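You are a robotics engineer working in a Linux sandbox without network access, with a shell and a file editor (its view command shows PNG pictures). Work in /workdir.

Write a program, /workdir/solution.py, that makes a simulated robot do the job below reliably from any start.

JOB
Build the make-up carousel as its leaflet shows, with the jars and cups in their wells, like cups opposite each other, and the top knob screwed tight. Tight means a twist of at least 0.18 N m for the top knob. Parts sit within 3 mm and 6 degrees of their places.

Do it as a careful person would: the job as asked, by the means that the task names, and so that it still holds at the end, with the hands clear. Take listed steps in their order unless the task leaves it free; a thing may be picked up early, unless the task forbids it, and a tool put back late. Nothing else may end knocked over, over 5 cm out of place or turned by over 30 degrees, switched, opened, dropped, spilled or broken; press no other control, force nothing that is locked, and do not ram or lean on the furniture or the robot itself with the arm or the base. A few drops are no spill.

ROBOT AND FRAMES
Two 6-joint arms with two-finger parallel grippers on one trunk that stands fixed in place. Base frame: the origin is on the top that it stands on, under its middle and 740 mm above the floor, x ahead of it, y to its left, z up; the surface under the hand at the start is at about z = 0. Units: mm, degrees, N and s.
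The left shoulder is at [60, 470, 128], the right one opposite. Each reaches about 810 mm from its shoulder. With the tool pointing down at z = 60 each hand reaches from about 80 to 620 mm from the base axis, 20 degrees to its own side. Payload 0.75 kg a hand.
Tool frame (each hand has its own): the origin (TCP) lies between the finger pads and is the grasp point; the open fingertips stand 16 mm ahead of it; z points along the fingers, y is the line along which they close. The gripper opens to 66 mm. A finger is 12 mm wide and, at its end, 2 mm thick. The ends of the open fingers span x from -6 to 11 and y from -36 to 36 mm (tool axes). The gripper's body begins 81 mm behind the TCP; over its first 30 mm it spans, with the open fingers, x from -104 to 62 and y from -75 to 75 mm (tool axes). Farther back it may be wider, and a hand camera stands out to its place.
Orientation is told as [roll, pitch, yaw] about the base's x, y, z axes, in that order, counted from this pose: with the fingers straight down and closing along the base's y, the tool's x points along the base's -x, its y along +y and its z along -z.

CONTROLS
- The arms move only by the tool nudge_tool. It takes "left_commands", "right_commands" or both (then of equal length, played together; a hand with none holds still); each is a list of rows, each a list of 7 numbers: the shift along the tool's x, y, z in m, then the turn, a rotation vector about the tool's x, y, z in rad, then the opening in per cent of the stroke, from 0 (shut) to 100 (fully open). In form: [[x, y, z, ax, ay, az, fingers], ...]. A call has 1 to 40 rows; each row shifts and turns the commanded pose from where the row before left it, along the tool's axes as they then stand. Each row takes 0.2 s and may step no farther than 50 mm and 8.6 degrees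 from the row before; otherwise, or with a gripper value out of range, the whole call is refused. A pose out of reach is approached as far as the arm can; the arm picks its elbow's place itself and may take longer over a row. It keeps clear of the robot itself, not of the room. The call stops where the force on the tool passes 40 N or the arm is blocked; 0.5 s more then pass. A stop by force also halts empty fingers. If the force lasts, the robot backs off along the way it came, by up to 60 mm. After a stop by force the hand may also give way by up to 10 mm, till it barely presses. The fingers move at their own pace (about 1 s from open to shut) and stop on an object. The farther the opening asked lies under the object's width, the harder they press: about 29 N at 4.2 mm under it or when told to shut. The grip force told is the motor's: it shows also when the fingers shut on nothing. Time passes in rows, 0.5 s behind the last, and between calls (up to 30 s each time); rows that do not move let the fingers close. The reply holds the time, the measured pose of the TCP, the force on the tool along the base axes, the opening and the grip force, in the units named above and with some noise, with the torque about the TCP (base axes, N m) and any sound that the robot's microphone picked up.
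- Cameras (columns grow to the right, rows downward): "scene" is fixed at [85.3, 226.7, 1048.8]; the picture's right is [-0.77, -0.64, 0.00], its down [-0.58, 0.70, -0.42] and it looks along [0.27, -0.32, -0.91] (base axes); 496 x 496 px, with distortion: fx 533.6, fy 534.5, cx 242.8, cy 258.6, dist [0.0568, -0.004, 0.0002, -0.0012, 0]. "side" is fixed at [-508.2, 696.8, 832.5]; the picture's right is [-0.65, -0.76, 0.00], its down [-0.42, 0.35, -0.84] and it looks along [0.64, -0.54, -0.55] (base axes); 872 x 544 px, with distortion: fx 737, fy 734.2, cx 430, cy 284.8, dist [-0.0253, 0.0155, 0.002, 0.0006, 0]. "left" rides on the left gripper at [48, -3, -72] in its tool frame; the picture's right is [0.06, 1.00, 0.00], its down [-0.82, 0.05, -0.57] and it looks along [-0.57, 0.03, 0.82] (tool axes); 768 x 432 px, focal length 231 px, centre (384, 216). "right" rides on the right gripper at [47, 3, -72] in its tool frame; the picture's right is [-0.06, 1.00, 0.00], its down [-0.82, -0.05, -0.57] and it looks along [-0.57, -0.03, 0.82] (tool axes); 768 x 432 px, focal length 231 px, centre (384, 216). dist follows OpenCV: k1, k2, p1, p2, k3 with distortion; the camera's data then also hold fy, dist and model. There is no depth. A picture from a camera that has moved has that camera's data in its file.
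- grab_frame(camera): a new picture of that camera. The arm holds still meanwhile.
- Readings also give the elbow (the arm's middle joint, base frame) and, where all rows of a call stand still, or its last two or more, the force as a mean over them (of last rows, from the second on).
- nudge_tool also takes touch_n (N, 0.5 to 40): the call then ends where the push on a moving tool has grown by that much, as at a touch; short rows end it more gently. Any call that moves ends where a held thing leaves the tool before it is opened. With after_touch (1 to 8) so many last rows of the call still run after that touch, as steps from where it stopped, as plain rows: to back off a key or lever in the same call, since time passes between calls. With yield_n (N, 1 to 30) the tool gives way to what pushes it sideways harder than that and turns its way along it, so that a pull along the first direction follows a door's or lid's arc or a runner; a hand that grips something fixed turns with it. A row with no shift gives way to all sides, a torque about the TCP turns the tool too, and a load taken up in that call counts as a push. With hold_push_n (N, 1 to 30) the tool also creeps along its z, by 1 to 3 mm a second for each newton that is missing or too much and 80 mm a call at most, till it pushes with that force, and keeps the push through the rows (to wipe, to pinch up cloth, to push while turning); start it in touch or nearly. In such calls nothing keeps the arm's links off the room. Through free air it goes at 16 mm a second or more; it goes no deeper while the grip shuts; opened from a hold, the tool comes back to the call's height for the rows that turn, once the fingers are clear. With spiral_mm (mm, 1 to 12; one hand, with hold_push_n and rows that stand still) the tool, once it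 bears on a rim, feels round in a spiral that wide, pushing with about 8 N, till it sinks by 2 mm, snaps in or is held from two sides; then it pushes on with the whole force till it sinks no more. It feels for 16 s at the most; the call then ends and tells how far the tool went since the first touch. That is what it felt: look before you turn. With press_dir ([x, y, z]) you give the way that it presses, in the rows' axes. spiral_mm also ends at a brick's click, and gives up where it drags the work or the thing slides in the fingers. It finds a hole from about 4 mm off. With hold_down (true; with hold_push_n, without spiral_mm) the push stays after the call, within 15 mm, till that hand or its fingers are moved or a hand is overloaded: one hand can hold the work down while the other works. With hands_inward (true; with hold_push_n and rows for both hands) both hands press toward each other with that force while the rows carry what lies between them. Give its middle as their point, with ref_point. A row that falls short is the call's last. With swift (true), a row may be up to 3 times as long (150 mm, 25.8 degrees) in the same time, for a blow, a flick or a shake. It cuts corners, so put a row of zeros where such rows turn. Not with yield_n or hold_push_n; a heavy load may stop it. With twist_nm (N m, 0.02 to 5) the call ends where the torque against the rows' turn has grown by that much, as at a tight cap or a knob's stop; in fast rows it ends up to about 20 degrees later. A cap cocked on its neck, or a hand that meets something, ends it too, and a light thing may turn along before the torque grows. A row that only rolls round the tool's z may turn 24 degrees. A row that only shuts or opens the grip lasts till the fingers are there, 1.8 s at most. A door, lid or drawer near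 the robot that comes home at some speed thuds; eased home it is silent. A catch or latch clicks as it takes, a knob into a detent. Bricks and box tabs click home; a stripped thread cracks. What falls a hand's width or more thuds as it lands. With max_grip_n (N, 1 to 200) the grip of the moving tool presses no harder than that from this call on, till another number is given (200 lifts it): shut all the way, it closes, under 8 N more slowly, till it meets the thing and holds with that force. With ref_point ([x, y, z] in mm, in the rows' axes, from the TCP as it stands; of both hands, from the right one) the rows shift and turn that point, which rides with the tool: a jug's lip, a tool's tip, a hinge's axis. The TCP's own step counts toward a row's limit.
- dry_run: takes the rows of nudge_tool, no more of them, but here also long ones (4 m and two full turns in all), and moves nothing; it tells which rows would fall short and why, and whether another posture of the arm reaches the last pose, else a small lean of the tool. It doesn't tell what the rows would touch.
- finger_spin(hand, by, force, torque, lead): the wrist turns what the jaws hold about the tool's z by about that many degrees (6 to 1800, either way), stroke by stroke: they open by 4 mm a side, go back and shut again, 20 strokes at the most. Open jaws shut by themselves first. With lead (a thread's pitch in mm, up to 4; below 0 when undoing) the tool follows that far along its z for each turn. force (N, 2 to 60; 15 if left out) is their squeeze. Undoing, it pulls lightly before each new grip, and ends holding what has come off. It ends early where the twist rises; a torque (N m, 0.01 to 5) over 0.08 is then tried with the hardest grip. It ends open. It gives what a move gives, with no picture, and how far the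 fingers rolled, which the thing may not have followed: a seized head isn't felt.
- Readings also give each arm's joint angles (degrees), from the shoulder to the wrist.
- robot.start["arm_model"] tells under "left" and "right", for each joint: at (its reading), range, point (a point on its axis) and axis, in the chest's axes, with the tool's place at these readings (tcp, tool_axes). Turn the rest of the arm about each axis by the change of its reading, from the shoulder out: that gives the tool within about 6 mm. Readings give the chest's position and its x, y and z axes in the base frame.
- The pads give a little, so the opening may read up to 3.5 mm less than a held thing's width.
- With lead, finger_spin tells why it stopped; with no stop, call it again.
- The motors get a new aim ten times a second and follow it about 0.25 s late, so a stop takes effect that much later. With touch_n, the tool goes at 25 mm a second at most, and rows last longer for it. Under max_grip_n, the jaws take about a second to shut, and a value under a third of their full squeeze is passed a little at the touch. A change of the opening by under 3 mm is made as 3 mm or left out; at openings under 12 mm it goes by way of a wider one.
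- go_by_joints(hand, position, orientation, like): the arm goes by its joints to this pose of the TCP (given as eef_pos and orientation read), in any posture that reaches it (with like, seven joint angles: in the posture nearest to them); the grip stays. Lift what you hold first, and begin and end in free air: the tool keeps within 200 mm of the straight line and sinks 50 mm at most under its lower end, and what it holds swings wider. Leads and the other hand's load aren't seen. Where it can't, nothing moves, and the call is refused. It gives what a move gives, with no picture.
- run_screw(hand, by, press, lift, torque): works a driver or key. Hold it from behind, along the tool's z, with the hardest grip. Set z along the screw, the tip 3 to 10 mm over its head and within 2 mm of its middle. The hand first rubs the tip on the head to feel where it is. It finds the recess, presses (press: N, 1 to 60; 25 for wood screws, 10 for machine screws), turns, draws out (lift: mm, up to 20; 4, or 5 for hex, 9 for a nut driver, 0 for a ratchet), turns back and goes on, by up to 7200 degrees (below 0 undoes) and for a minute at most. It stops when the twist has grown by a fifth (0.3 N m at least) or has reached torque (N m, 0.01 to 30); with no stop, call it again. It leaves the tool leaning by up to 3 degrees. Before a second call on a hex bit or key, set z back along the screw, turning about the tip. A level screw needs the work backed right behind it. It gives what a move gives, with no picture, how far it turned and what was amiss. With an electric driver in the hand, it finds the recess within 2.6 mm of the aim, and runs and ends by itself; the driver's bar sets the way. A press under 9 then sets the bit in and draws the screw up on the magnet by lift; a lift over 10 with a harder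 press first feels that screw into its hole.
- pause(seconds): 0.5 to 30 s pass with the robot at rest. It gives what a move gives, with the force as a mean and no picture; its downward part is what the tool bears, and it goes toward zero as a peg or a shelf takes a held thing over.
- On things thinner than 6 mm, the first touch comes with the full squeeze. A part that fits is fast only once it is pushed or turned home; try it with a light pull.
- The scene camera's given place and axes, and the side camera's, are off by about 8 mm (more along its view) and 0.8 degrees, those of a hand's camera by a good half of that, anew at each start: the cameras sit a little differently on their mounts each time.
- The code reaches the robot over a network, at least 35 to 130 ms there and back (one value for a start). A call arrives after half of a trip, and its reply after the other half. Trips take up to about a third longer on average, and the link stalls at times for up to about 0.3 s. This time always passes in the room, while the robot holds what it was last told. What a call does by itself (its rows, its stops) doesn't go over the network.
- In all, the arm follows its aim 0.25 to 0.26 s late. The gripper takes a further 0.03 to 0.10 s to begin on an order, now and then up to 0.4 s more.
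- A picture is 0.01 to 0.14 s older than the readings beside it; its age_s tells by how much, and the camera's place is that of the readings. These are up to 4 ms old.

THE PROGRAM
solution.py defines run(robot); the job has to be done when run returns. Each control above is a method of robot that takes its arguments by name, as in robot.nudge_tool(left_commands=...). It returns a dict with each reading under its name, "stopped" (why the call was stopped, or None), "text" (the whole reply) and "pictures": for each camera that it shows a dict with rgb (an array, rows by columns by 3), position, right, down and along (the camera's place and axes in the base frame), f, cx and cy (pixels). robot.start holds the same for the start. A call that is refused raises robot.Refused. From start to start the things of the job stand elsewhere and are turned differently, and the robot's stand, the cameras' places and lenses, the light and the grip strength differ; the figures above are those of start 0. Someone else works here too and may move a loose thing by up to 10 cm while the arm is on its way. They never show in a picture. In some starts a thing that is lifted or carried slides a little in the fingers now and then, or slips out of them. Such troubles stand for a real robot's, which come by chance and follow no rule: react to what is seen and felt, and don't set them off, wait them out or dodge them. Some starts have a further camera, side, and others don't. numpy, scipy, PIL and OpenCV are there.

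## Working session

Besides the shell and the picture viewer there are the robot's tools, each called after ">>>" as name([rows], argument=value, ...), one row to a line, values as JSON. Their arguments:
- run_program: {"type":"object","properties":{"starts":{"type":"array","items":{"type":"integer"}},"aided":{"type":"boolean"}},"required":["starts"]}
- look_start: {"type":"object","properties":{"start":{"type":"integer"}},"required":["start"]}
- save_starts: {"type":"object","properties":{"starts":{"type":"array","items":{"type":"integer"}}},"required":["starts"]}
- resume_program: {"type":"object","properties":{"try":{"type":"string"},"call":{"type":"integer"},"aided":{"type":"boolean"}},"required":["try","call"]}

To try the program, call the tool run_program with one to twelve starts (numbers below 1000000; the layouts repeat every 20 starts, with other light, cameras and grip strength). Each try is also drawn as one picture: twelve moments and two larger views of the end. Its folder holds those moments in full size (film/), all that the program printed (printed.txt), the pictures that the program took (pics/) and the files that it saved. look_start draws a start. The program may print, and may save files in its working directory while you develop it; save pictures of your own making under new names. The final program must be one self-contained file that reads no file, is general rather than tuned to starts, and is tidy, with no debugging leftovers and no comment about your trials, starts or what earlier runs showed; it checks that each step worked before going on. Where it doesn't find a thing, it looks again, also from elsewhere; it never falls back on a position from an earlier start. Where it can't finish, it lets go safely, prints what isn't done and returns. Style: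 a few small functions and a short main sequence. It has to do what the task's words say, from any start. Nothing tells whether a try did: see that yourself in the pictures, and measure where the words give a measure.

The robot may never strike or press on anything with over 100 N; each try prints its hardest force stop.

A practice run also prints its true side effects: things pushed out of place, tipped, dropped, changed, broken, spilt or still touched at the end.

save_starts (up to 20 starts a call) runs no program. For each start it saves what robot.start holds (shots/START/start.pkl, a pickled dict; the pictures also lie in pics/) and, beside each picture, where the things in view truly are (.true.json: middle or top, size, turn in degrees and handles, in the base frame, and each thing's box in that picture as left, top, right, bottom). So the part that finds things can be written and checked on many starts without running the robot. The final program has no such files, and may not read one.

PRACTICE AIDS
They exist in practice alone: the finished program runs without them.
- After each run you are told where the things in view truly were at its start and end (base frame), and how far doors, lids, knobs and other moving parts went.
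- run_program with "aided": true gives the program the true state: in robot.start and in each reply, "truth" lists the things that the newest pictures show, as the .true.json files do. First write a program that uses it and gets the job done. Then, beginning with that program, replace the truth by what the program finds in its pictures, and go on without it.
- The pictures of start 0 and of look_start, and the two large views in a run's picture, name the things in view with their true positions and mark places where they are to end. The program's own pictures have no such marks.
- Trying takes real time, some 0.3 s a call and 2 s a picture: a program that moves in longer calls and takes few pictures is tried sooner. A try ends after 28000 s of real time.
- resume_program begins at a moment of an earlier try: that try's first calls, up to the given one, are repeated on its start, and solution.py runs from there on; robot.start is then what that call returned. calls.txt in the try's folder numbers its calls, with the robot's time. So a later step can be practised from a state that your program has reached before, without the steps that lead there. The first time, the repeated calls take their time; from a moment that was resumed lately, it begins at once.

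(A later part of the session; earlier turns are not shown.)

```bash
cd /workdir; cat > tools_t.py <<'E'
import json,pickle,numpy as np
def truth(s):
    out={}
    for c in ['scene','side','left','right']:
        try: d=json.load(open(f'shots/{s}/pics/000_{c}.true.json'))
        except: continue
        for t in d['things']:
            out[(t['name'],tuple(t['centre']))]=t
    return sorted(out.values(),key=lambda t:t['name'])
E
python3 -c "
from tools_t import *
for s in range(20):
    d=pickle.load(open(f'shots/{s}/start.pkl','rb'))
    print('---',s,list(d['pictures']),d['left_eef_pos'],d['right_eef_pos'],d['chest position'],d['arm_model']['left']['point'][0],d['arm_model']['right']['point'][0])
    for t in truth(s): print('   ',t['name'],t['centre'],t['size'],t['yaw'],t['tilt'],t['foot_top_z'], {k:v for k,v in t.items() if k not in ('name','centre','size','yaw','tilt','foot_top_z','box')})
" | sed 's/\.0//g'
```

```text
--- 0 ['scene', 'right', 'left', 'side'] [347.2, 62.4, 222.5] [329.8, -255.4, 280] [0.1, 0, 127.9] [60, 470, -48] [60, -470, -48]
    bearing ring [364, 297, 13] [48, 48, 10] -159 0 [8, 18] {}
    carousel foot [415, -115, 91] [140, 140, 166] -16 0 [8, 174] {}
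    collar [272, -23, 13] [24, 24, 9] -90 0 [8, 17] {}
    divider [365, -435, 31] [72, 4, 40] -90 0 [11, 51] {}
    divider [410, -435, 31] [72, 4, 40] -90 0 [11, 51] {}
    divider [455, -435, 31] [72, 4, 40] -90 0 [11, 51] {}
    divider [500, -435, 31] [72, 4, 40] -90 0 [11, 51] {}
    large tier [425, 140, 39] [180, 180, 62] -90 0 [8, 70] {}
    low cup [283, -78, 21] [34, 34, 26] -113 0 [8, 34] {}
    powder jar [294, 40, 23] [33, 33, 29] 21 0 [8, 37] {}
    powder jar [280, 110, 23] [33, 33, 29] -90 0 [8, 37] {}
    powder jar [361, 13, 23] [33, 33, 29] -52 0 [8, 37] {}
    small tier [440, -285, 29] [136, 136, 42] -90 0 [8, 50] {}
    spacer sleeve [482, 331, 16] [25, 25, 16] 93 0 [8, 24] {}
    tall cup [290, -215, 27] [34, 34, 38] -90 0 [8, 46] {}
    tall cup [233, -485, 24] [34, 34, 38] -35 22 [-3, 50] {}
--- 1 ['scene', 'right', 'left', 'side'] [347.1, 63.9, 221.8] [353.9, -220.4, 223.4] [0.2, 0.1, 128] [60, 470, -48] [60, -470, -48]
    bearing ring [170, 125, 5] [48, 48, 10] -19 0 [0, 10] {}
    carousel foot [390, -85, 91] [140, 140, 166] -90 0 [8, 174] {}
    collar [441, 259, 13] [24, 24, 9] 137 0 [8, 17] {}
    divider [365, -435, 31] [72, 4, 40] -90 0 [11, 51] {}
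    divider [410, -435, 31] [72, 4, 40] -90 0 [11, 51] {}
    divider [455, -435, 31] [72, 4, 40] -90 0 [11, 51] {}
    divider [500, -435, 31] [72, 4, 40] -90 0 [11, 51] {}
    large tier [425, 140, 39] [180, 180, 62] -90 0 [8, 70] {}
    low cup [344, -193, 21] [34, 34, 26] 121 0 [8, 34] {}
    powder jar [289, 44, 23] [33, 33, 29] 44 0 [8, 37] {}
    powder jar [280, 110, 23] [33, 33, 29] -90 0 [8, 37] {}
    powder jar [280, 175, 23] [33, 33, 29] -90 0 [8, 37] {}
    small tier [428, -301, 29] [136, 136, 42] -4 0 [8, 50] {}
    spacer sleeve [411, 324, 16] [25, 25, 16] 30 0 [8, 24] {}
    tall cup [271, -126, 27] [34, 34, 38] 163 0 [8, 46] {}
    tall cup [251, -492, 27] [34, 34, 38] 39 0 [8, 46] {}
--- 2 ['scene', 'right', 'left', 'side'] [350.4, 226.5, 224.2] [333, -116.9, 223.3] [0.2, -0.1, 127.9] [60, 470, -48] [60, -470, -48]
    bearing ring [179, 251, 5] [48, 48, 10] -167 0 [0, 10] {}
    carousel foot [412, 37, 91] [140, 140, 166] -179 0 [8, 174] {}
    collar [272, 105, 13] [24, 24, 9] 170 0 [8, 17] {}
    divider [365, -335, 31] [72, 4, 40] -90 0 [11, 51] {}
    divider [410, -335, 31] [72, 4, 40] -90 0 [11, 51] {}
    divider [455, -335, 31] [72, 4, 40] -90 0 [11, 51] {}
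    divider [500, -335, 31] [72, 4, 40] -90 0 [11, 51] {}
    large tier [425, 240, 39] [180, 180, 62] -90 0 [8, 70] {}
    low cup [333, -184, 21] [34, 34, 26] -106 0 [8, 34] {}
    powder jar [302, -64, 23] [33, 33, 29] -102 0 [8, 37] {}
    powder jar [279, 185, 23] [33, 33, 29] -139 0 [8, 37] {}
    powder jar [280, 275, 23] [33, 33, 29] -90 0 [8, 37] {}
    small tier [440, -185, 29] [136, 136, 42] -90 0 [8, 50] {}
    spacer sleeve [440, 419, 16] [25, 25, 16] -111 0 [8, 24] {}
    tall cup [372, -79, 27] [34, 34, 38] 154 0 [8, 46] {}
    tall cup [256, -313, 27] [34, 34, 38] -180 0 [8, 46] {}
--- 3 ['scene', 'right', 'left', 'side'] [318.6, 151.2, 266.4] [345.7, -67.9, 222.5] [0.2, -0.1, 128] [60, 470, -48] [60, -470, -48]
    bearing ring [132, 216, 5] [48, 48, 10] 117 0 [0, 10] {}
    carousel foot [423, 57, 91] [140, 140, 166] -8 0 [8, 174] {}
    collar [272, 77, 13] [24, 24, 9] -90 0 [8, 17] {}
    divider [365, -335, 31] [72, 4, 40] -90 0 [11, 51] {}
    divider [410, -335, 31] [72, 4, 40] -90 0 [11, 51] {}
    divider [455, -335, 31] [72, 4, 40] -90 0 [11, 51] {}
    divider [500, -335, 31] [72, 4, 40] -90 0 [11, 51] {}
    large tier [425, 240, 39] [180, 180, 62] -90 0 [8, 70] {}
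    low cup [290, -183, 21] [34, 34, 26] -90 0 [8, 34] {}
    powder jar [279, 33, 23] [33, 33, 29] 4 0 [8, 37] {}
    powder jar [280, 210, 23] [33, 33, 29] -90 0 [8, 37] {}
    powder jar [280, 275, 23] [33, 33, 29] -90 0 [8, 37] {}
    small tier [421, -183, 29] [136, 136, 42] -171 0 [8, 50] {}
    spacer sleeve [418, 404, 16] [25, 25, 16] 102 0 [8, 24] {}
    tall cup [312, -114, 27] [34, 34, 38] -7 0 [8, 46] {}
    tall cup [278, -259, 27] [34, 34, 38] -113 0 [8, 46] {}
--- 4 ['scene', 'right', 'left', 'side'] [368.3, 195.2, 224.1] [322.8, -141.5, 223.6] [-0.3, 0.1, 128.1] [60, 470, -48] [60, -470, -48]
    bearing ring [374, 409, 13] [48, 48, 10] 50 0 [8, 18] {}
    carousel foot [421, 31, 91] [140, 140, 166] -62 0 [8, 174] {}
    collar [272, 77, 13] [24, 24, 9] -90 0 [8, 17] {}
    divider [365, -335, 31] [72, 4, 40] -90 0 [11, 51] {}
    divider [410, -335, 31] [72, 4, 40] -90 0 [11, 51] {}
    divider [455, -335, 31] [72, 4, 40] -90 0 [11, 51] {}
    divider [500, -335, 31] [72, 4, 40] -90 0 [11, 51] {}
    large tier [425, 240, 39] [180, 180, 62] -90 0 [8, 70] {}
    low cup [297, -229, 21] [34, 34, 26] 174 0 [8, 34] {}
    powder jar [278, 18, 23] [33, 33, 29] 16 0 [8, 37] {}
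    powder jar [280, 210, 23] [33, 33, 29] -90 0 [8, 37] {}
    powder jar [280, 275, 23] [33, 33, 29] -90 0 [8, 37] {}
    small tier [440, -185, 29] [136, 136, 42] -90 0 [8, 50] {}
    spacer sleeve [479, 405, 16] [25, 25, 16] 176 0 [8, 24] {}
    tall cup [314, -133, 27] [34, 34, 38] -13 0 [8, 46] {}
    tall cup [119, -328, 19] [34, 34, 38] 101 0 [0, 38] {}
--- 5 ['scene', 'right', 'left', 'side'] [336.1, 107.5, 223.7] [395.7, -470.1, 218.9] [0, 0, 128.1] [60, 470, -48] [60, -470, -48]
    bearing ring [170, 192, 5] [48, 48, 10] 73 0 [0, 10] {}
    carousel foot [425, -93, 91] [140, 140, 166] 158 0 [8, 174] {}
    collar [272, -23, 13] [24, 24, 9] -90 0 [8, 17] {}
    divider [365, -435, 31] [72, 4, 40] -90 0 [11, 51] {}
    divider [410, -435, 31] [72, 4, 40] -90 0 [11, 51] {}
    divider [455, -435, 31] [72, 4, 40] -90 0 [11, 51] {}
    divider [500, -435, 31] [72, 4, 40] -90 0 [11, 51] {}
    large tier [425, 140, 39] [180, 180, 62] -90 0 [8, 70] {}
    low cup [299, -84, 21] [34, 34, 26] -116 0 [8, 34] {}
    powder jar [280, 45, 23] [33, 33, 29] -90 0 [8, 37] {}
    powder jar [280, 110, 23] [33, 33, 29] -90 0 [8, 37] {}
    powder jar [280, 175, 23] [33, 33, 29] -90 0 [8, 37] {}
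    small tier [440, -285, 29] [136, 136, 42] -90 0 [8, 50] {}
    spacer sleeve [473, 285, 16] [25, 25, 16] -26 0 [8, 24] {}
    tall cup [290, -215, 27] [34, 34, 38] -90 0 [8, 46] {}
    tall cup [164, -383, 19] [34, 34, 38] -68 0 [0, 38] {}
--- 6 ['scene', 'right', 'left', 'side'] [313.8, 162.2, 261] [339.1, -96.4, 222.7] [-0.2, 0, 128] [60, 470, -48] [60, -470, -48]
    bearing ring [179, 291, 5] [48, 48, 10] -30 0 [0, 10] {}
    carousel foot [429, 36, 91] [140, 140, 166] 161 0 [8, 174] {}
    collar [275, 93, 13] [24, 24, 9] 138 0 [8, 17] {}
    divider [365, -335, 31] [72, 4, 40] -90 0 [11, 51] {}
    divider [410, -335, 31] [72, 4, 40] -90 0 [11, 51] {}
    divider [455, -335, 31] [72, 4, 40] -90 0 [11, 51] {}
    divider [500, -335, 31] [72, 4, 40] -90 0 [11, 51] {}
    large tier [425, 240, 39] [180, 180, 62] -90 0 [8, 70] {}
    low cup [321, -191, 21] [34, 34, 26] -38 0 [8, 34] {}
    powder jar [280, 145, 23] [33, 33, 29] -90 0 [8, 37] {}
    powder jar [271, 206, 23] [33, 33, 29] 85 0 [8, 37] {}
    powder jar [280, 275, 23] [33, 33, 29] -90 0 [8, 37] {}
    small tier [440, -185, 29] [136, 136, 42] -90 0 [8, 50] {}
    spacer sleeve [471, 404, 16] [25, 25, 16] 115 0 [8, 24] {}
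    tall cup [290, -115, 27] [34, 34, 38] -90 0 [8, 46] {}
    tall cup [234, -268, 24] [34, 34, 38] 118 24 [-3, 51] {}
--- 7 ['scene', 'right', 'left', 'side'] [323.7, 141.9, 277.9] [329, -127.8, 270.6] [0.2, 0, 128] [60, 470, -48] [60, -470, -48]
    bearing ring [359, 388, 13] [48, 48, 10] -109 0 [8, 18] {}
    carousel foot [418, 33, 91] [140, 140, 166] -165 0 [8, 174] {}
    collar [282, 44, 13] [24, 24, 9] 157 0 [8, 17] {}
    divider [365, -335, 31] [72, 4, 40] -90 0 [11, 51] {}
    divider [410, -335, 31] [72, 4, 40] -90 0 [11, 51] {}
    divider [455, -335, 31] [72, 4, 40] -90 0 [11, 51] {}
    divider [500, -335, 31] [72, 4, 40] -90 0 [11, 51] {}
    large tier [425, 240, 39] [180, 180, 62] -90 0 [8, 70] {}
    low cup [290, -183, 21] [34, 34, 26] -90 0 [8, 34] {}
    powder jar [280, 145, 23] [33, 33, 29] -90 0 [8, 37] {}
    powder jar [280, 210, 23] [33, 33, 29] -90 0 [8, 37] {}
    powder jar [280, 275, 23] [33, 33, 29] -90 0 [8, 37] {}
    small tier [440, -185, 29] [136, 136, 42] -90 0 [8, 50] {}
    spacer sleeve [423, 421, 16] [25, 25, 16] -46 0 [8, 24] {}
    tall cup [332, -123, 27] [34, 34, 38] -125 0 [8, 46] {}
    tall cup [210, -334, 17] [34, 34, 38] -97 90 [-3, 37] {}
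--- 8 ['scene', 'right', 'left', 'side'] [325.9, 133.4, 223.9] [358.3, -213.2, 224.2] [-0, 0, 127.8] [60, 470, -48] [60, -470, -48]
    bearing ring [350, 340, 13] [48, 48, 10] -90 0 [8, 18] {}
    carousel foot [437, -33, 91] [140, 140, 166] -96 0 [8, 174] {}
    collar [272, 27, 13] [24, 24, 9] -90 0 [8, 17] {}
    divider [365, -385, 31] [72, 4, 40] -90 0 [11, 51] {}
    divider [410, -385, 31] [72, 4, 40] -90 0 [11, 51] {}
    divider [455, -385, 31] [72, 4, 40] -90 0 [11, 51] {}
    divider [500, -385, 31] [72, 4, 40] -90 0 [11, 51] {}
    large tier [425, 190, 39] [180, 180, 62] -90 0 [8, 70] {}
    low cup [298, -215, 21] [34, 34, 26] 171 0 [8, 34] {}
    powder jar [295, 83, 23] [33, 33, 29] -163 0 [8, 37] {}
    powder jar [280, 160, 23] [33, 33, 29] -90 0 [8, 37] {}
    powder jar [280, 225, 23] [33, 33, 29] -90 0 [8, 37] {}
    small tier [440, -235, 29] [136, 136, 42] -90 0 [8, 50] {}
    spacer sleeve [478, 368, 16] [25, 25, 16] -95 0 [8, 24] {}
    tall cup [281, -125, 27] [34, 34, 38] -177 0 [8, 46] {}
    tall cup [299, -437, 27] [34, 34, 38] 67 0 [8, 46] {}
--- 9 ['scene', 'right', 'left', 'side'] [362.6, 206.3, 224] [326.8, -132.3, 223.5] [0.1, 0.1, 128] [60, 470, -48] [60, -470, -48]
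    bearing ring [130, 223, 5] [48, 48, 10] -97 0 [0, 10] {}
    carousel foot [450, 2, 91] [140, 140, 166] -89 0 [8, 174] {}
    collar [331, 84, 13] [24, 24, 9] 19 0 [8, 17] {}
    divider [365, -335, 31] [72, 4, 40] -90 0 [11, 51] {}
    divider [410, -335, 31] [72, 4, 40] -90 0 [11, 51] {}
    divider [455, -335, 31] [72, 4, 40] -90 0 [11, 51] {}
    divider [500, -335, 31] [72, 4, 40] -90 0 [11, 51] {}
    large tier [425, 240, 39] [180, 180, 62] -90 0 [8, 70] {}
    low cup [285, -196, 21] [34, 34, 26] -160 0 [8, 34] {}
    powder jar [273, -47, 23] [33, 33, 29] -13 0 [8, 37] {}
    powder jar [280, 210, 23] [33, 33, 29] -90 0 [8, 37] {}
    powder jar [280, 275, 23] [33, 33, 29] -90 0 [8, 37] {}
    small tier [397, -193, 29] [136, 136, 42] 172 0 [8, 50] {}
    spacer sleeve [440, 390, 16] [25, 25, 16] -90 0 [8, 24] {}
    tall cup [290, -115, 27] [34, 34, 38] -90 0 [8, 46] {}
    tall cup [286, -362, 27] [34, 34, 38] 51 0 [8, 46] {}
--- 10 ['scene', 'right', 'left', 'side'] [329.8, 123.3, 222.9] [337.6, -100.2, 222.4] [0.2, -0.1, 128] [60, 470, -48] [60, -470, -48]
    bearing ring [129, 243, 5] [48, 48, 10] 57 0 [0, 10] {}
    carousel foot [390, 15, 91] [140, 140, 166] -90 0 [8, 174] {}
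    collar [326, -130, 13] [24, 24, 9] 170 0 [8, 17] {}
    divider [365, -335, 31] [72, 4, 40] -90 0 [11, 51] {}
    divider [410, -335, 31] [72, 4, 40] -90 0 [11, 51] {}
    divider [455, -335, 31] [72, 4, 40] -90 0 [11, 51] {}
    divider [500, -335, 31] [72, 4, 40] -90 0 [11, 51] {}
    large tier [425, 240, 39] [180, 180, 62] -90 0 [8, 70] {}
    low cup [290, -183, 21] [34, 34, 26] -90 0 [8, 34] {}
    powder jar [280, 145, 23] [33, 33, 29] -90 0 [8, 37] {}
    powder jar [280, 210, 23] [33, 33, 29] -90 0 [8, 37] {}
    powder jar [280, 275, 23] [33, 33, 29] -90 0 [8, 37] {}
    small tier [433, -204, 29] [136, 136, 42] 6 0 [8, 50] {}
    spacer sleeve [383, 432, 16] [25, 25, 16] 101 0 [8, 24] {}
    tall cup [273, -239, 27] [34, 34, 38] -135 0 [8, 46] {}
    tall cup [171, -301, 19] [34, 34, 38] -88 0 [0, 38] {}
--- 11 ['scene', 'right', 'left', 'side'] [317, 154.5, 258.8] [326.1, -133.9, 222.3] [-0.2, 0, 127.9] [60, 470, -48] [60, -470, -48]
    bearing ring [163, 337, 5] [48, 48, 10] 121 0 [0, 10] {}
    carousel foot [390, 15, 91] [140, 140, 166] -90 0 [8, 174] {}
    collar [272, 77, 13] [24, 24, 9] -90 0 [8, 17] {}
    divider [365, -335, 31] [72, 4, 40] -90 0 [11, 51] {}
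    divider [410, -335, 31] [72, 4, 40] -90 0 [11, 51] {}
    divider [455, -335, 31] [72, 4, 40] -90 0 [11, 51] {}
    divider [500, -335, 31] [72, 4, 40] -90 0 [11, 51] {}
    large tier [425, 240, 39] [180, 180, 62] -90 0 [8, 70] {}
    low cup [277, -214, 21] [34, 34, 26] 10 0 [8, 34] {}
    powder jar [288, 280, 23] [33, 33, 29] -85 0 [8, 37] {}
    powder jar [275, 186, 23] [33, 33, 29] -15 0 [8, 37] {}
    powder jar [368, 117, 23] [33, 33, 29] 12 0 [8, 37] {}
    small tier [440, -185, 29] [136, 136, 42] -90 0 [8, 50] {}
    spacer sleeve [424, 425, 16] [25, 25, 16] -66 0 [8, 24] {}
    tall cup [289, -125, 27] [34, 34, 38] -115 0 [8, 46] {}
    tall cup [297, -364, 27] [34, 34, 38] -40 0 [8, 46] {}
--- 12 ['scene', 'right', 'left', 'side'] [366.4, 199, 222.5] [343.6, -79.7, 221.7] [0, 0, 128] [60, 470, -48] [60, -470, -48]
    bearing ring [350, 390, 13] [48, 48, 10] -90 0 [8, 18] {}
    carousel foot [390, 15, 91] [140, 140, 166] -90 0 [8, 174] {}
    collar [334, -122, 13] [24, 24, 9] -49 0 [8, 17] {}
    divider [365, -335, 31] [72, 4, 40] -90 0 [11, 51] {}
    divider [410, -335, 31] [72, 4, 40] -90 0 [11, 51] {}
    divider [455, -335, 31] [72, 4, 40] -90 0 [11, 51] {}
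    divider [500, -335, 31] [72, 4, 40] -90 0 [11, 51] {}
    large tier [425, 240, 39] [180, 180, 62] -90 0 [8, 70] {}
    low cup [322, -270, 21] [34, 34, 26] -92 0 [8, 34] {}
    powder jar [273, 119, 23] [33, 33, 29] -87 0 [8, 37] {}
    powder jar [280, 210, 23] [33, 33, 29] -90 0 [8, 37] {}
    powder jar [288, 263, 23] [33, 33, 29] -46 0 [8, 37] {}
    small tier [440, -185, 29] [136, 136, 42] -90 0 [8, 50] {}
    spacer sleeve [455, 416, 16] [25, 25, 16] 8 0 [8, 24] {}
    tall cup [280, -109, 27] [34, 34, 38] -117 0 [8, 46] {}
    tall cup [108, -307, 19] [34, 34, 38] 19 0 [0, 38] {}
--- 13 ['scene', 'right', 'left', 'side'] [362.3, 207.1, 222.9] [333, -116.2, 222.3] [0, 0.1, 127.9] [60, 470, -48] [60, -470, -48]
    bearing ring [380, 387, 13] [48, 48, 10] 110 0 [8, 18] {}
    carousel foot [390, 15, 91] [140, 140, 166] -90 0 [8, 174] {}
    collar [282, 15, 13] [24, 24, 9] 60 0 [8, 17] {}
    divider [365, -335, 31] [72, 4, 40] -90 0 [11, 51] {}
    divider [410, -335, 31] [72, 4, 40] -90 0 [11, 51] {}
    divider [455, -335, 31] [72, 4, 40] -90 0 [11, 51] {}
    divider [500, -335, 31] [72, 4, 40] -90 0 [11, 51] {}
    large tier [425, 240, 39] [180, 180, 62] -90 0 [8, 70] {}
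    low cup [277, -197, 21] [34, 34, 26] 136 0 [8, 34] {}
    powder jar [280, 145, 23] [33, 33, 29] -90 0 [8, 37] {}
    powder jar [280, 210, 23] [33, 33, 29] -90 0 [8, 37] {}
    powder jar [296, 264, 23] [33, 33, 29] -162 0 [8, 37] {}
    small tier [418, -184, 29] [136, 136, 42] -150 0 [8, 50] {}
    spacer sleeve [440, 390, 16] [25, 25, 16] -90 0 [8, 24] {}
    tall cup [290, -115, 27] [34, 34, 38] -90 0 [8, 46] {}
    tall cup [230, -362, 23] [34, 34, 38] -100 19 [-1, 47] {}
--- 14 ['scene', 'right', 'left', 'side'] [346.6, 61.3, 222.4] [312.1, -164.7, 224.3] [-0, 0, 128] [60, 470, -48] [60, -470, -48]
    bearing ring [175, 121, 5] [48, 48, 10] 67 0 [0, 10] {}
    carousel foot [445, -95, 91] [140, 140, 166] -88 0 [8, 174] {}
    collar [378, 14, 13] [24, 24, 9] -22 0 [8, 17] {}
    divider [365, -435, 31] [72, 4, 40] -90 0 [11, 51] {}
    divider [410, -435, 31] [72, 4, 40] -90 0 [11, 51] {}
    divider [455, -435, 31] [72, 4, 40] -90 0 [11, 51] {}
    divider [500, -435, 31] [72, 4, 40] -90 0 [11, 51] {}
    large tier [425, 140, 39] [180, 180, 62] -90 0 [8, 70] {}
    low cup [373, -202, 21] [34, 34, 26] -6 0 [8, 34] {}
    powder jar [280, 45, 23] [33, 33, 29] -90 0 [8, 37] {}
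    powder jar [307, -46, 23] [33, 33, 29] 85 0 [8, 37] {}
    powder jar [280, 175, 23] [33, 33, 29] -90 0 [8, 37] {}
    small tier [404, -304, 29] [136, 136, 42] -92 0 [8, 50] {}
    spacer sleeve [428, 333, 16] [25, 25, 16] 17 0 [8, 24] {}
    tall cup [292, -199, 27] [34, 34, 38] -11 0 [8, 46] {}
    tall cup [195, -415, 19] [34, 34, 38] 143 0 [0, 38] {}
--- 15 ['scene', 'right', 'left', 'side'] [366.3, 198.8, 223.7] [323.7, -139.5, 262.2] [0, -0, 128] [60, 470, -48] [60, -470, -48]
    bearing ring [350, 390, 13] [48, 48, 10] -90 0 [8, 18] {}
    carousel foot [402, 37, 91] [140, 140, 166] -173 0 [8, 174] {}
    collar [286, -52, 13] [24, 24, 9] -65 0 [8, 17] {}
    divider [365, -335, 31] [72, 4, 40] -90 0 [11, 51] {}
    divider [410, -335, 31] [72, 4, 40] -90 0 [11, 51] {}
    divider [455, -335, 31] [72, 4, 40] -90 0 [11, 51] {}
    divider [500, -335, 31] [72, 4, 40] -90 0 [11, 51] {}
    large tier [425, 240, 39] [180, 180, 62] -90 0 [8, 70] {}
    low cup [290, -183, 21] [34, 34, 26] -90 0 [8, 34] {}
    powder jar [272, 119, 23] [33, 33, 29] 179 0 [8, 37] {}
    powder jar [303, 199, 23] [33, 33, 29] 95 0 [8, 37] {}
    powder jar [300, 277, 23] [33, 33, 29] 173 0 [8, 37] {}
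    small tier [417, -187, 29] [136, 136, 42] -117 0 [8, 50] {}
    spacer sleeve [400, 395, 16] [25, 25, 16] 92 0 [8, 24] {}
    tall cup [290, -115, 27] [34, 34, 38] -90 0 [8, 46] {}
    tall cup [153, -347, 19] [34, 34, 38] 55 0 [0, 38] {}
--- 16 ['scene', 'right', 'left', 'side'] [325.7, 136.5, 277.2] [315.9, -157.9, 258.6] [0, 0.1, 127.9] [60, 470, -48] [60, -470, -48]
    bearing ring [357, 411, 13] [48, 48, 10] -139 0 [8, 18] {}
    carousel foot [400, -9, 91] [140, 140, 166] -6 0 [8, 174] {}
    collar [342, 98, 13] [24, 24, 9] -57 0 [8, 17] {}
    divider [365, -335, 31] [72, 4, 40] -90 0 [11, 51] {}
    divider [410, -335, 31] [72, 4, 40] -90 0 [11, 51] {}
    divider [455, -335, 31] [72, 4, 40] -90 0 [11, 51] {}
    divider [500, -335, 31] [72, 4, 40] -90 0 [11, 51] {}
    large tier [425, 240, 39] [180, 180, 62] -90 0 [8, 70] {}
    low cup [270, -126, 21] [34, 34, 26] -84 0 [8, 34] {}
    powder jar [280, 145, 23] [33, 33, 29] -90 0 [8, 37] {}
    powder jar [280, 210, 23] [33, 33, 29] -90 0 [8, 37] {}
    powder jar [280, 275, 23] [33, 33, 29] -90 0 [8, 37] {}
    small tier [440, -185, 29] [136, 136, 42] -90 0 [8, 50] {}
    spacer sleeve [482, 400, 16] [25, 25, 16] 172 0 [8, 24] {}
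    tall cup [332, -124, 27] [34, 34, 38] 92 0 [8, 46] {}
    tall cup [168, -278, 19] [34, 34, 38] -169 0 [0, 38] {}
--- 17 ['scene', 'right', 'left', 'side'] [316.3, 156.6, 222.6] [334.2, -113.3, 248] [-0, 0, 128.1] [60, 470, -48] [60, -470, -48]
    bearing ring [368, 385, 13] [48, 48, 10] 163 0 [8, 18] {}
    carousel foot [390, 15, 91] [140, 140, 166] -90 0 [8, 174] {}
    collar [357, 120, 13] [24, 24, 9] -49 0 [8, 17] {}
    divider [365, -335, 31] [72, 4, 40] -90 0 [11, 51] {}
    divider [410, -335, 31] [72, 4, 40] -90 0 [11, 51] {}
    divider [455, -335, 31] [72, 4, 40] -90 0 [11, 51] {}
    divider [500, -335, 31] [72, 4, 40] -90 0 [11, 51] {}
    large tier [425, 240, 39] [180, 180, 62] -90 0 [8, 70] {}
    low cup [290, -183, 21] [34, 34, 26] -90 0 [8, 34] {}
    powder jar [280, 145, 23] [33, 33, 29] -90 0 [8, 37] {}
    powder jar [271, 196, 23] [33, 33, 29] 120 0 [8, 37] {}
    powder jar [280, 275, 23] [33, 33, 29] -90 0 [8, 37] {}
    small tier [440, -185, 29] [136, 136, 42] -90 0 [8, 50] {}
    spacer sleeve [484, 378, 16] [25, 25, 16] -125 0 [8, 24] {}
    tall cup [309, -125, 27] [34, 34, 38] -26 0 [8, 46] {}
    tall cup [181, -303, 19] [34, 34, 38] 10 0 [0, 38] {}
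--- 18 ['scene', 'right', 'left', 'side'] [356.7, 216.6, 223.3] [324.4, -137.9, 222.7] [-0.1, -0.1, 128] [60, 470, -48] [60, -470, -48]
    bearing ring [377, 419, 13] [48, 48, 10] -80 0 [8, 18] {}
    carousel foot [390, 15, 91] [140, 140, 166] -90 0 [8, 174] {}
    collar [291, 99, 13] [24, 24, 9] -24 0 [8, 17] {}
    divider [365, -335, 31] [72, 4, 40] -90 0 [11, 51] {}
    divider [410, -335, 31] [72, 4, 40] -90 0 [11, 51] {}
    divider [455, -335, 31] [72, 4, 40] -90 0 [11, 51] {}
    divider [500, -335, 31] [72, 4, 40] -90 0 [11, 51] {}
    large tier [425, 240, 39] [180, 180, 62] -90 0 [8, 70] {}
    low cup [335, -254, 21] [34, 34, 26] -20 0 [8, 34] {}
    powder jar [278, 2, 23] [33, 33, 29] -14 0 [8, 37] {}
    powder jar [280, 210, 23] [33, 33, 29] -90 0 [8, 37] {}
    powder jar [280, 275, 23] [33, 33, 29] -90 0 [8, 37] {}
    small tier [440, -185, 29] [136, 136, 42] -90 0 [8, 50] {}
    spacer sleeve [480, 409, 16] [25, 25, 16] 144 0 [8, 24] {}
    tall cup [290, -115, 27] [34, 34, 38] -90 0 [8, 46] {}
    tall cup [159, -259, 19] [34, 34, 38] -104 0 [0, 38] {}
--- 19 ['scene', 'right', 'left', 'side'] [345.3, 70.4, 221.9] [369.6, -193.1, 223.1] [0.1, -0.1, 128.1] [60, 470, -48] [60, -470, -48]
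    bearing ring [192, 194, 5] [48, 48, 10] -87 0 [0, 10] {}
    carousel foot [390, -85, 91] [140, 140, 166] -90 0 [8, 174] {}
    collar [272, -23, 13] [24, 24, 9] -90 0 [8, 17] {}
    divider [365, -435, 31] [72, 4, 40] -90 0 [11, 51] {}
    divider [410, -435, 31] [72, 4, 40] -90 0 [11, 51] {}
    divider [455, -435, 31] [72, 4, 40] -90 0 [11, 51] {}
    divider [500, -435, 31] [72, 4, 40] -90 0 [11, 51] {}
    large tier [425, 140, 39] [180, 180, 62] -90 0 [8, 70] {}
    low cup [290, -283, 21] [34, 34, 26] -90 0 [8, 34] {}
    powder jar [290, 32, 23] [33, 33, 29] 32 0 [8, 37] {}
    powder jar [280, 110, 23] [33, 33, 29] -90 0 [8, 37] {}
    powder jar [280, 175, 23] [33, 33, 29] -90 0 [8, 37] {}
    small tier [440, -285, 29] [136, 136, 42] -90 0 [8, 50] {}
    spacer sleeve [444, 326, 16] [25, 25, 16] 131 0 [8, 24] {}
    tall cup [325, -191, 27] [34, 34, 38] 30 0 [8, 46] {}
    tall cup [304, -394, 27] [34, 34, 38] -173 0 [8, 46] {}
```

```bash
cd /workdir; python3 -c "
from PIL import Image
import os
ims=[Image.open(f'shots/{s}/pics/000_scene.png') for s in range(20)]
print([i.size for i in ims])
for k in range(2):
  W=Image.new('RGB',(496*4,496*3))
  for j,i in enumerate(ims[k*12:k*12+12]): W.paste(i,((j%4)*496,(j//4)*496))
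  W.save(f'/tmp/sc{k}.png')
"
```

```text
[(496, 496), (496, 496), (496, 496), (496, 496), (496, 496), (496, 496), (496, 496), (496, 496), (496, 496), (496, 496), (496, 496), (496, 496), (496, 496), (496, 496), (496, 496), (496, 496), (496, 496), (496, 496), (496, 496), (496, 496)]
```

View /tmp/sc0.png

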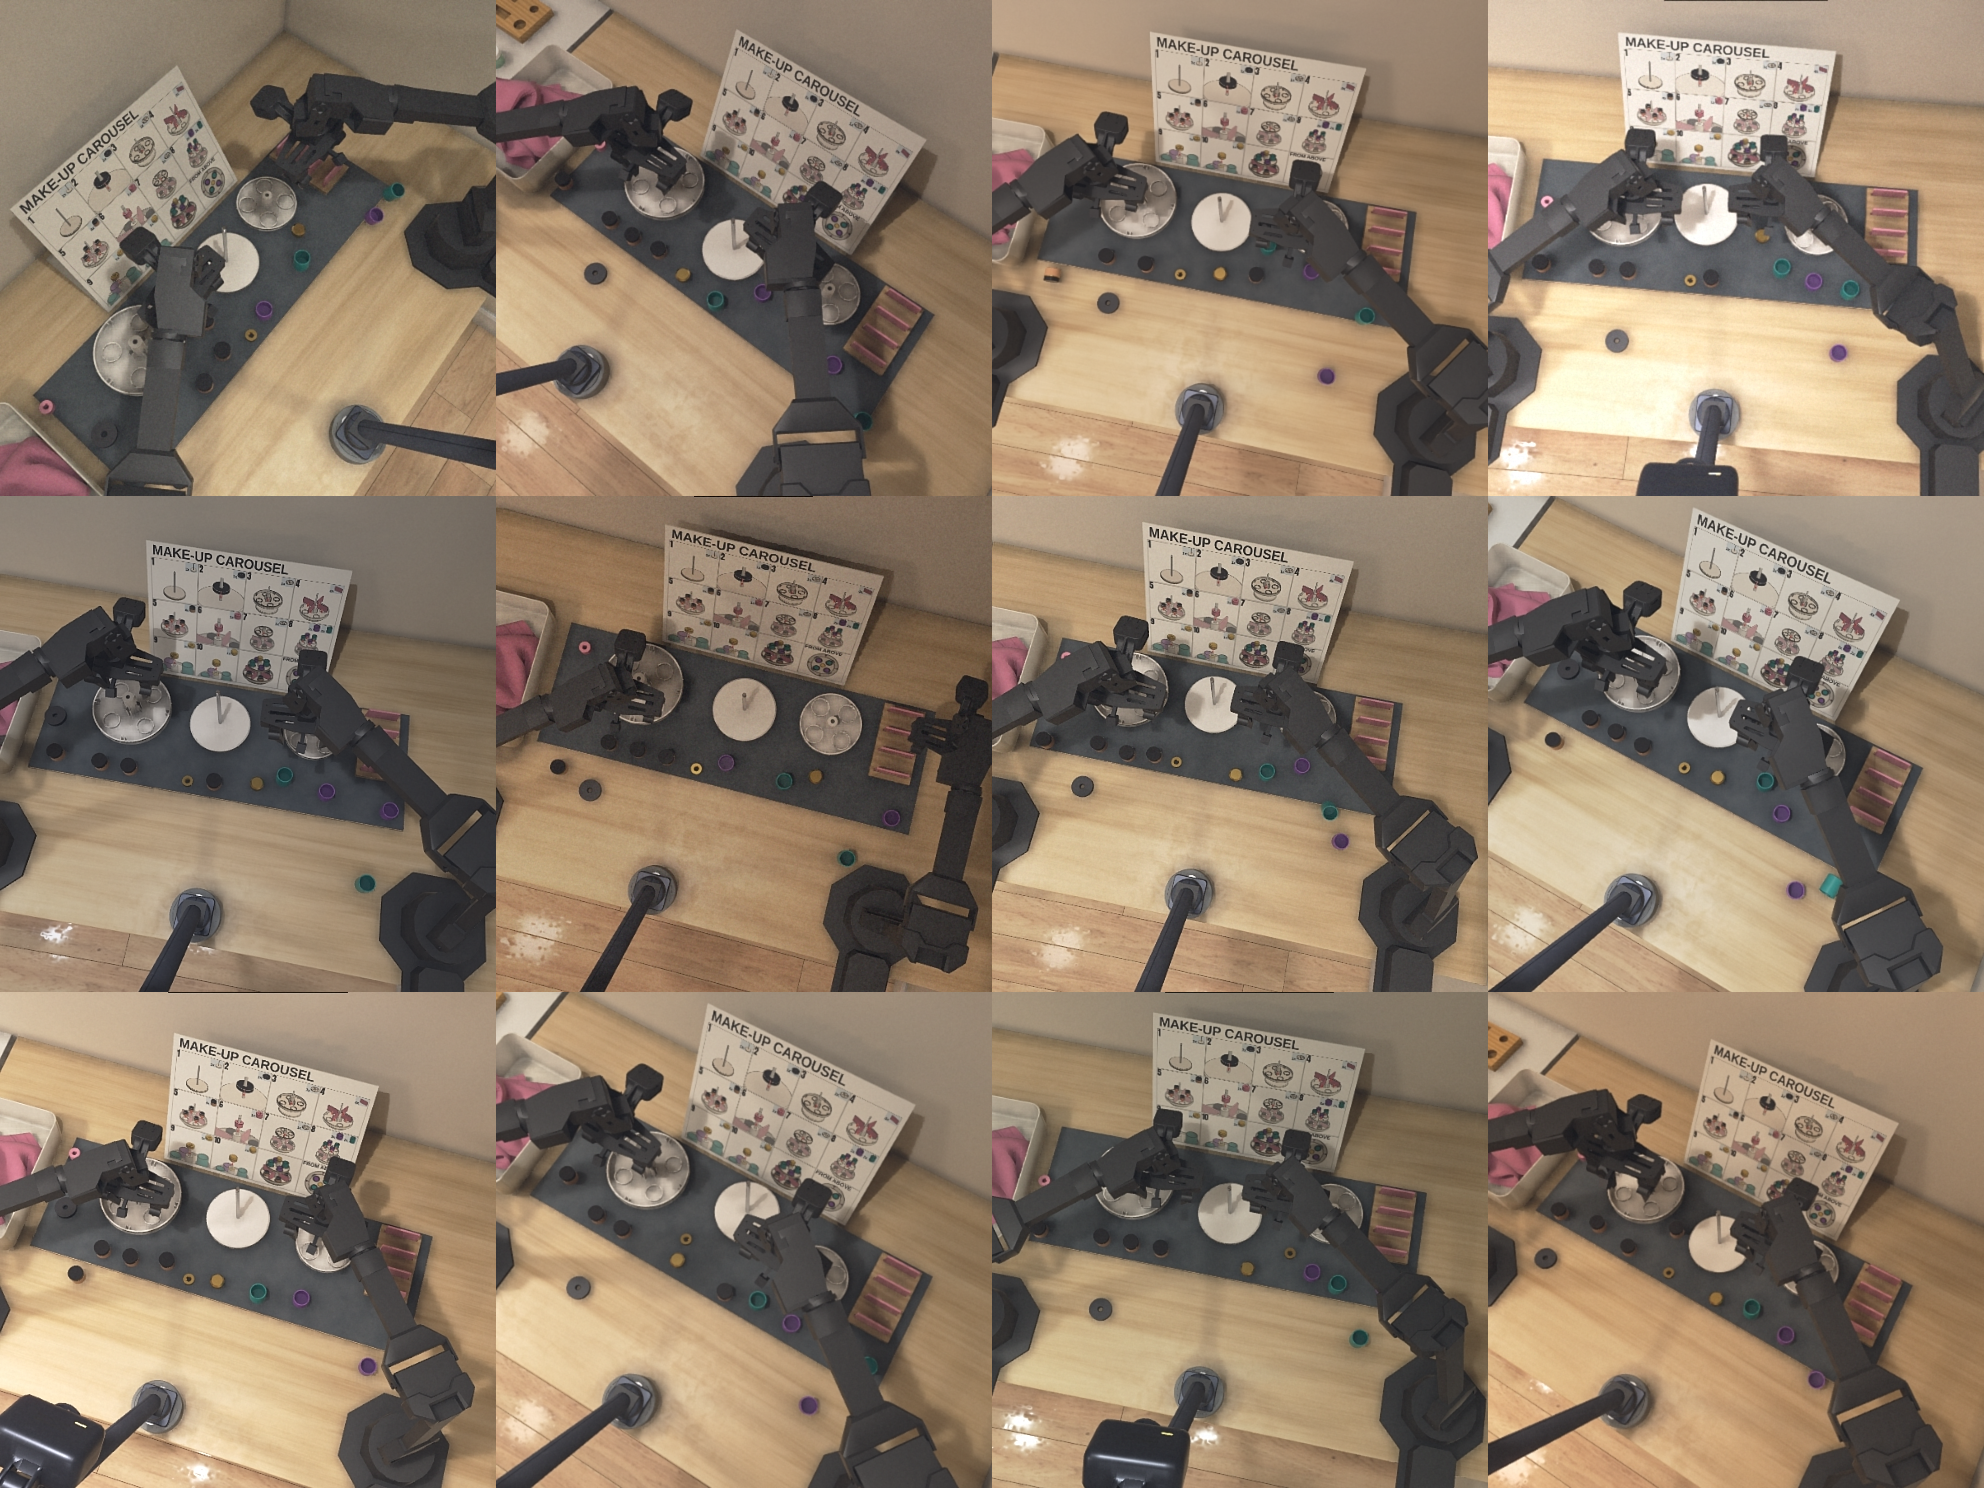

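```bash
cd /workdir; python3 -c "
from PIL import Image
ims=[Image.open(f'shots/{s}/pics/000_scene.png') for s in (3,5)]
W=Image.new('RGB',(1400,1000))
W.paste(ims[0].crop((120,20,360,190)).resize((1400,992),Image.BICUBIC),(0,0))
W.save('/tmp/a.png')
"
mkdir -p dev; cat > dev/lib0.py <<'E'
import numpy as np, pickle, time
from scipy.spatial.transform import Rotation as Rot
R0=np.diag([-1.,1,-1])
def rpy2R(o): return Rot.from_euler('xyz',o,degrees=True).as_matrix()@R0
def R2rpy(R): return Rot.from_matrix(R@R0.T).as_euler('xyz',degrees=True)
class Arm:
    def __init__(s,robot,side):
        s.robot,s.side=robot,side; s.take(robot.start); s.cp,s.cR=s.p.copy(),s.R.copy(); s.g=100
    def take(s,r):
        s.r=r; s.p=np.array(r[s.side+'_eef_pos'],float); s.R=rpy2R(r[s.side+'_orientation'])
    def rows(s,p,R,step=40,ang=8):
        d=np.asarray(p,float)-s.cp; rv=Rot.from_matrix(s.cR.T@R).as_rotvec()
        n=int(max(1,np.ceil(np.linalg.norm(d)/step),np.ceil(np.degrees(np.linalg.norm(rv))/ang)))
        out=[];C=s.cR
        for i in range(n):
            out.append([*(C.T@d/n/1000),*(rv/n),s.g]); C=C@Rot.from_rotvec(rv/n).as_matrix()
        return [[float(x) for x in r] for r in out]
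    def go(s,p,R=None,step=40,hold=0,**kw):
        R=s.cR if R is None else R
        rows=s.rows(p,R,step)+[[0,0,0,0,0,0,s.g]]*hold
        while rows:
            r=s.robot.nudge_tool(**{s.side+'_commands':rows[:40]},**kw); rows=rows[40:]
        s.cp,s.cR=np.array(p,float),R; s.take(r)
        print(s.side,'t',r['time'],'cmd',np.round(s.cp,1),np.round(R2rpy(R),1),'got',s.p,r[s.side+'_orientation'],'F',r[s.side+'_contact_force'],r['stopped'],list(r.get('pictures',{})))
        return r
E
cat dev/lib0.py > solution.py; cat >> solution.py <<'E'
def run(robot):
    L,Rr=Arm(robot,'left'),Arm(robot,'right')
    r=Rr.go([330,-400,280],rpy2R([0,0,0]))
    print(r['text'])
    for (p,o) in [([450,-40,260],[0,0,0]),([500,-40,250],[0,-20,0]),([500,-160,250],[0,-20,0]),([500,-160,150],[0,-20,0]),([500,-20,150],[0,-20,0])]:
        if p[2]<200 and p[1]==-20: L.go([500,-160,260]); L.go([500,-20,260])
        r=L.go(p,rpy2R(o)) if p[2]>200 else L.go([540,p[1],200],rpy2R([0,0,0]))
        r=robot.grab_frame(camera='left')
    print(r['text'], r.keys())
E
```

```text
(no output)
```

View /tmp/a.png

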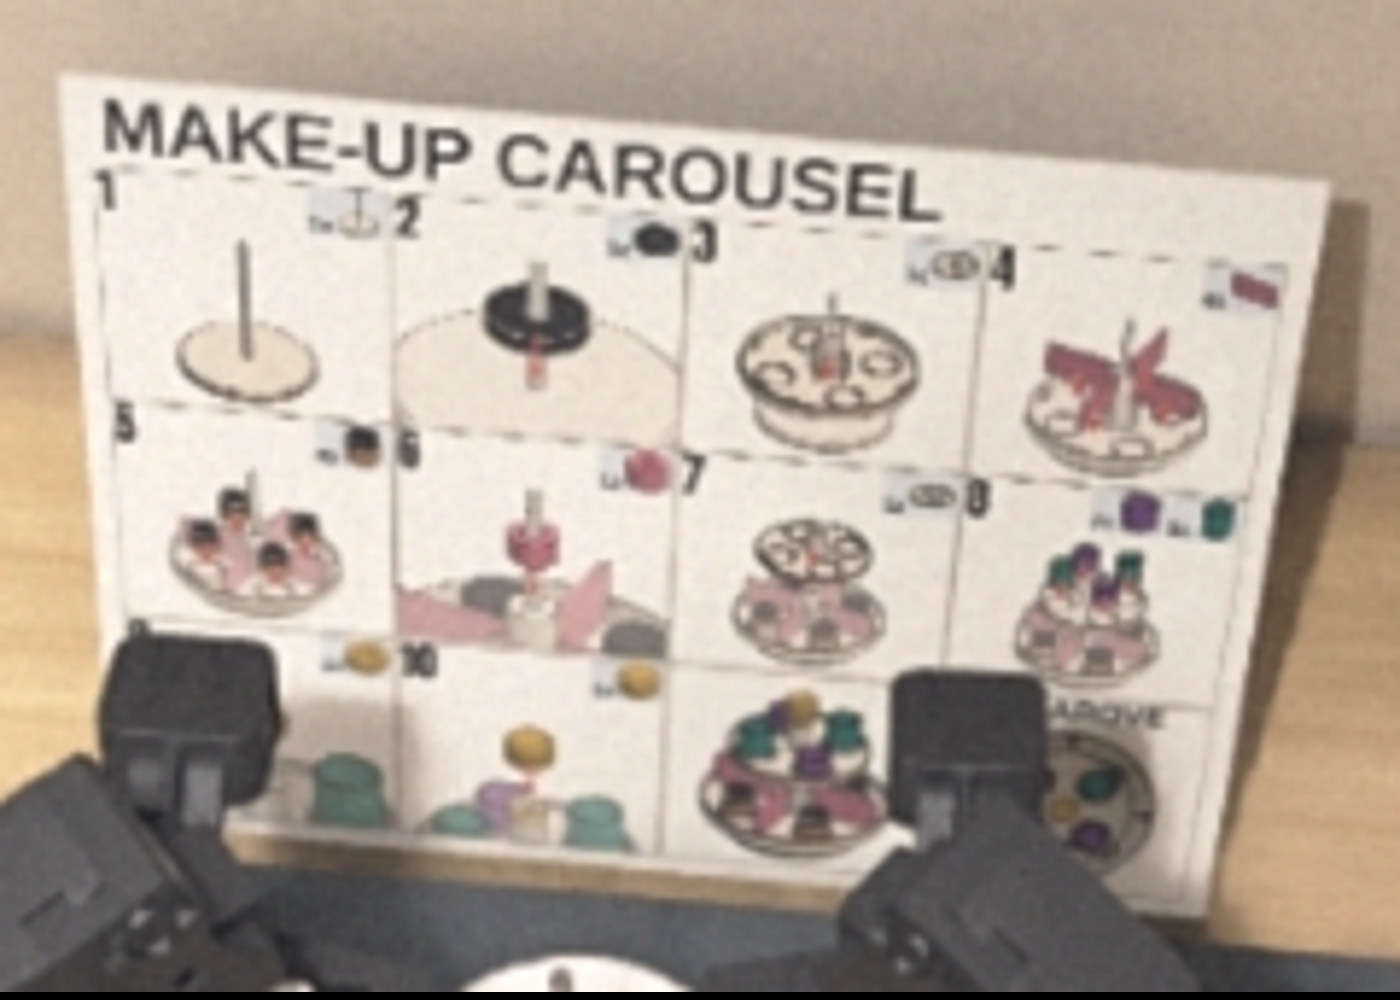

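```bash
cd /workdir; cat dev/lib0.py > solution.py; cat >> solution.py <<'E'
def run(robot):
    L,Rr=Arm(robot,'left'),Arm(robot,'right')
    r=Rr.go([330,-400,280],rpy2R([0,0,0]))
    print(r['text'])
    for (p,o) in [([470,20,240],[0,0,0]),([510,20,220],[0,0,0]),([510,-60,220],[0,0,0]),([510,-130,220],[0,0,0])]:
        r=L.go(p,rpy2R(o))
        r=robot.grab_frame(camera='left')
    print(r['text'], r.keys())
    L.go([425,140,240]); 
    L.go([425,140,110]); robot.grab_frame(camera='left')
    L.go([400,140,85]); robot.grab_frame(camera='left')
    L.go([440,140,95]); robot.grab_frame(camera='left')
    L.go([440,140,200]);
    Rr.go([440,-285,200]);Rr.go([440,-285,80]); robot.grab_frame(camera='right')
    Rr.go([430,-435,80]); robot.grab_frame(camera='right')
    Rr.go([340,-280,60]); robot.grab_frame(camera='right')
    Rr.go([340,-280,220]);Rr.go([415,-115,200]); robot.grab_frame(camera='right')
    robot.grab_frame(camera='scene');robot.grab_frame(camera='side')
E
```

```text
(no output)
```

>>> run_program(starts=[0], aided=true)

```text
start 0: the program ran to its end; ended at 21 s after 29 calls; force stops 0; side effects: none; picture: runs/002_start0/film.png
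truly, at the start (base frame, mm): carousel foot middle [415.0, -115.0, 91.0], turned -16.0 degrees; bearing ring middle [364.0, 297.0, 13.0], turned -159.0 degrees; spacer sleeve middle [482.0, 331.0, 16.0], turned 93.0 degrees; collar middle [272.0, -23.0, 13.0], turned -90.0 degrees; large tier middle [425.0, 140.0, 39.0], turned -90.0 degrees; small tier middle [440.0, -285.0, 29.0], turned -90.0 degrees; divider middle [365.0, -435.0, 31.0], turned -90.0 degrees; powder jar middle [294.0, 40.0, 23.0], turned 21.0 degrees; tall cup middle [290.0, -215.0, 27.0], turned -90.0 degrees; divider middle [410.0, -435.0, 31.0], turned -90.0 degrees; powder jar middle [280.0, 110.0, 23.0], turned -90.0 degrees; low cup middle [283.0, -78.0, 21.0], turned -113.0 degrees; divider middle [455.0, -435.0, 31.0], turned -90.0 degrees; powder jar middle [361.0, 13.0, 23.0], turned -52.0 degrees; tall cup middle [233.0, -485.0, 24.0], turned -35.0 degrees; divider middle [500.0, -435.0, 31.0], turned -90.0 degrees
truly, at the end (base frame, mm): carousel foot middle [415.0, -115.0, 91.0], turned -16.0 degrees; bearing ring middle [364.0, 297.0, 13.0], turned -159.0 degrees; spacer sleeve middle [482.0, 331.0, 16.0], turned 93.0 degrees; collar middle [272.0, -23.0, 13.0], turned -90.0 degrees; large tier middle [425.0, 140.0, 39.0], turned -90.0 degrees; small tier middle [440.0, -285.0, 29.0], turned -90.0 degrees; divider middle [365.0, -435.0, 31.0], turned -90.0 degrees; powder jar middle [294.0, 40.0, 23.0], turned 21.0 degrees; tall cup middle [290.0, -215.0, 27.0], turned -90.0 degrees; divider middle [410.0, -435.0, 31.0], turned -90.0 degrees; powder jar middle [280.0, 110.0, 23.0], turned -90.0 degrees; low cup middle [283.0, -78.0, 21.0], turned -113.0 degrees; divider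 middle [455.0, -435.0, 31.0], turned -90.0 degrees; powder jar middle [361.0, 13.0, 23.0], turned -52.0 degrees; tall cup middle [233.0, -485.0, 24.0], turned -35.0 degrees; divider middle [500.0, -435.0, 31.0], turned -90.0 degrees
22.4]
left_orientation: [0.7, 0.5, -0.3]
left_contact_force: [1.4, -2.5, 2.2]
left_ft_torque: [0.04, 0.08, 0.0]
left_grip_width: 66.1
left_grasp_force: 0.2
left_joint angles: [54.9, 32.3, 0.0, 43.7, 0.0, 104.9, 54.5]
left_elbow: [181.0, 298.0, 349.8]
right_eef_pos: [330.8, -399.2, 277.9]
right_orientation: [0.1, 0.5, 0.0]
right_contact_force: [3.4, 1.5, 2.3]
right_ft_torque: [0.0, 0.09, -0.01]
right_grip_width: 66.1
right_grasp_force: 0.0
right_joint angles: [14.5, -14.1, 0.0, 95.7, 0.3, 98.9, 14.5]
right_elbow: [45.1, -474.1, 434.0]
right joints allow a turn about the tool's z of: [160.0, -190.0]
chest position: [0.1, 0.0, 127.9]
chest axes: [[1.0, 0.0, 0.0], [0.0, 1.0, 0.0], [0.0, 0.0, 1.0]]
left t 2.5 cmd [470.  20. 240.] [0. 0. 0.] got [376.2  51.6 233.2] [-0.3, -0.3, -0.2] F [-0.2, 1.9, -1.1] None []
left t 3.4 cmd [510.  20. 220.] [0. 0. 0.] got [379.4  52.2 227.5] [0.2, 0.1, -0.2] F [-1.3, 1.1, 1.1] None []
left t 4.2 cmd [510. -60. 220.] [0. 0. 0.] got [379.7  52.2 226. ] [0.4, 0.2, -0.2] F [-1.2, 1.6, 0.2] None []
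left t 5.0 cmd [ 510. -130.  220.] [0. 0. 0.] got [379.8  52.1 225.7] [0.4, 0.2, -0.2] F [-1.0, 1.1, 0.0] None []
taken dict_keys(['stopped', 'text', 'taken', 'truth', 'pictures'])
left t 7.5 cmd [425. 140. 240.] [0. 0. 0.] got [297.8 320.9 245.5] [0.1, 0.3, -0.2] F [3.9, -2.5, 0.5] None []
left t 8.9 cmd [425. 140. 110.] [0. 0. 0.] got [296.5 322.6 120.7] [-0.4, -0.2, -0.2] F [0.4, -0.2, 2.3] None []
left t 9.7 cmd [400. 140.  85.] [0. 0. 0.] got [272.  323.2  91.7] [0.1, 0.5, -0.4] F [3.3, -2.0, 0.9] None []
left t 10.7 cmd [440. 140.  95.] [0. 0. 0.] got [307.5 324.6 100.2] [-0.2, 0.2, -0.2] F [-2.6, 1.5, -0.2] None []
left t 11.8 cmd [440. 140. 200.] [0. 0. 0.] got [309.1 323.7 199.8] [0.3, 1.0, -0.3] F [-0.2, -0.6, -2.5] None []
right t 13.4 cmd [ 440. -285.  200.] [0. 0. 0.] got [ 435.7 -286.3  199.1] [0.0, 0.6, 0.2] F [-3.3, -0.9, -0.6] None []
right t 14.5 cmd [ 440. -285.   80.] [0. 0. 0.] got [ 440.7 -283.    85. ] [0.4, -0.2, 0.1] F [0.3, -0.1, 1.2] None []
right t 15.9 cmd [ 430. -435.   80.] [0. 0. 0.] got [ 429.8 -434.2   75. ] [0.2, 1.0, -0.1] F [4.4, -0.5, -0.6] None []
right t 17.5 cmd [ 340. -280.   60.] [0. 0. 0.] got [ 339.9 -279.    59.5] [0.0, 0.3, 0.1] F [1.4, 1.7, 0.8] None []
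right t 18.9 cmd [ 340. -280.  220.] [0. 0. 0.] got [ 339.5 -280.3  210.9] [-0.5, 1.0, 0.0] F [0.8, -0.2, -2.3] None []
right t 20.4 cmd [ 415. -115.  200.] [0. 0. 0.] got [ 413.4 -116.5  199.1] [-0.2, 0.2, 0.3] F [-4.3, -3.6, -1.3] None []
```

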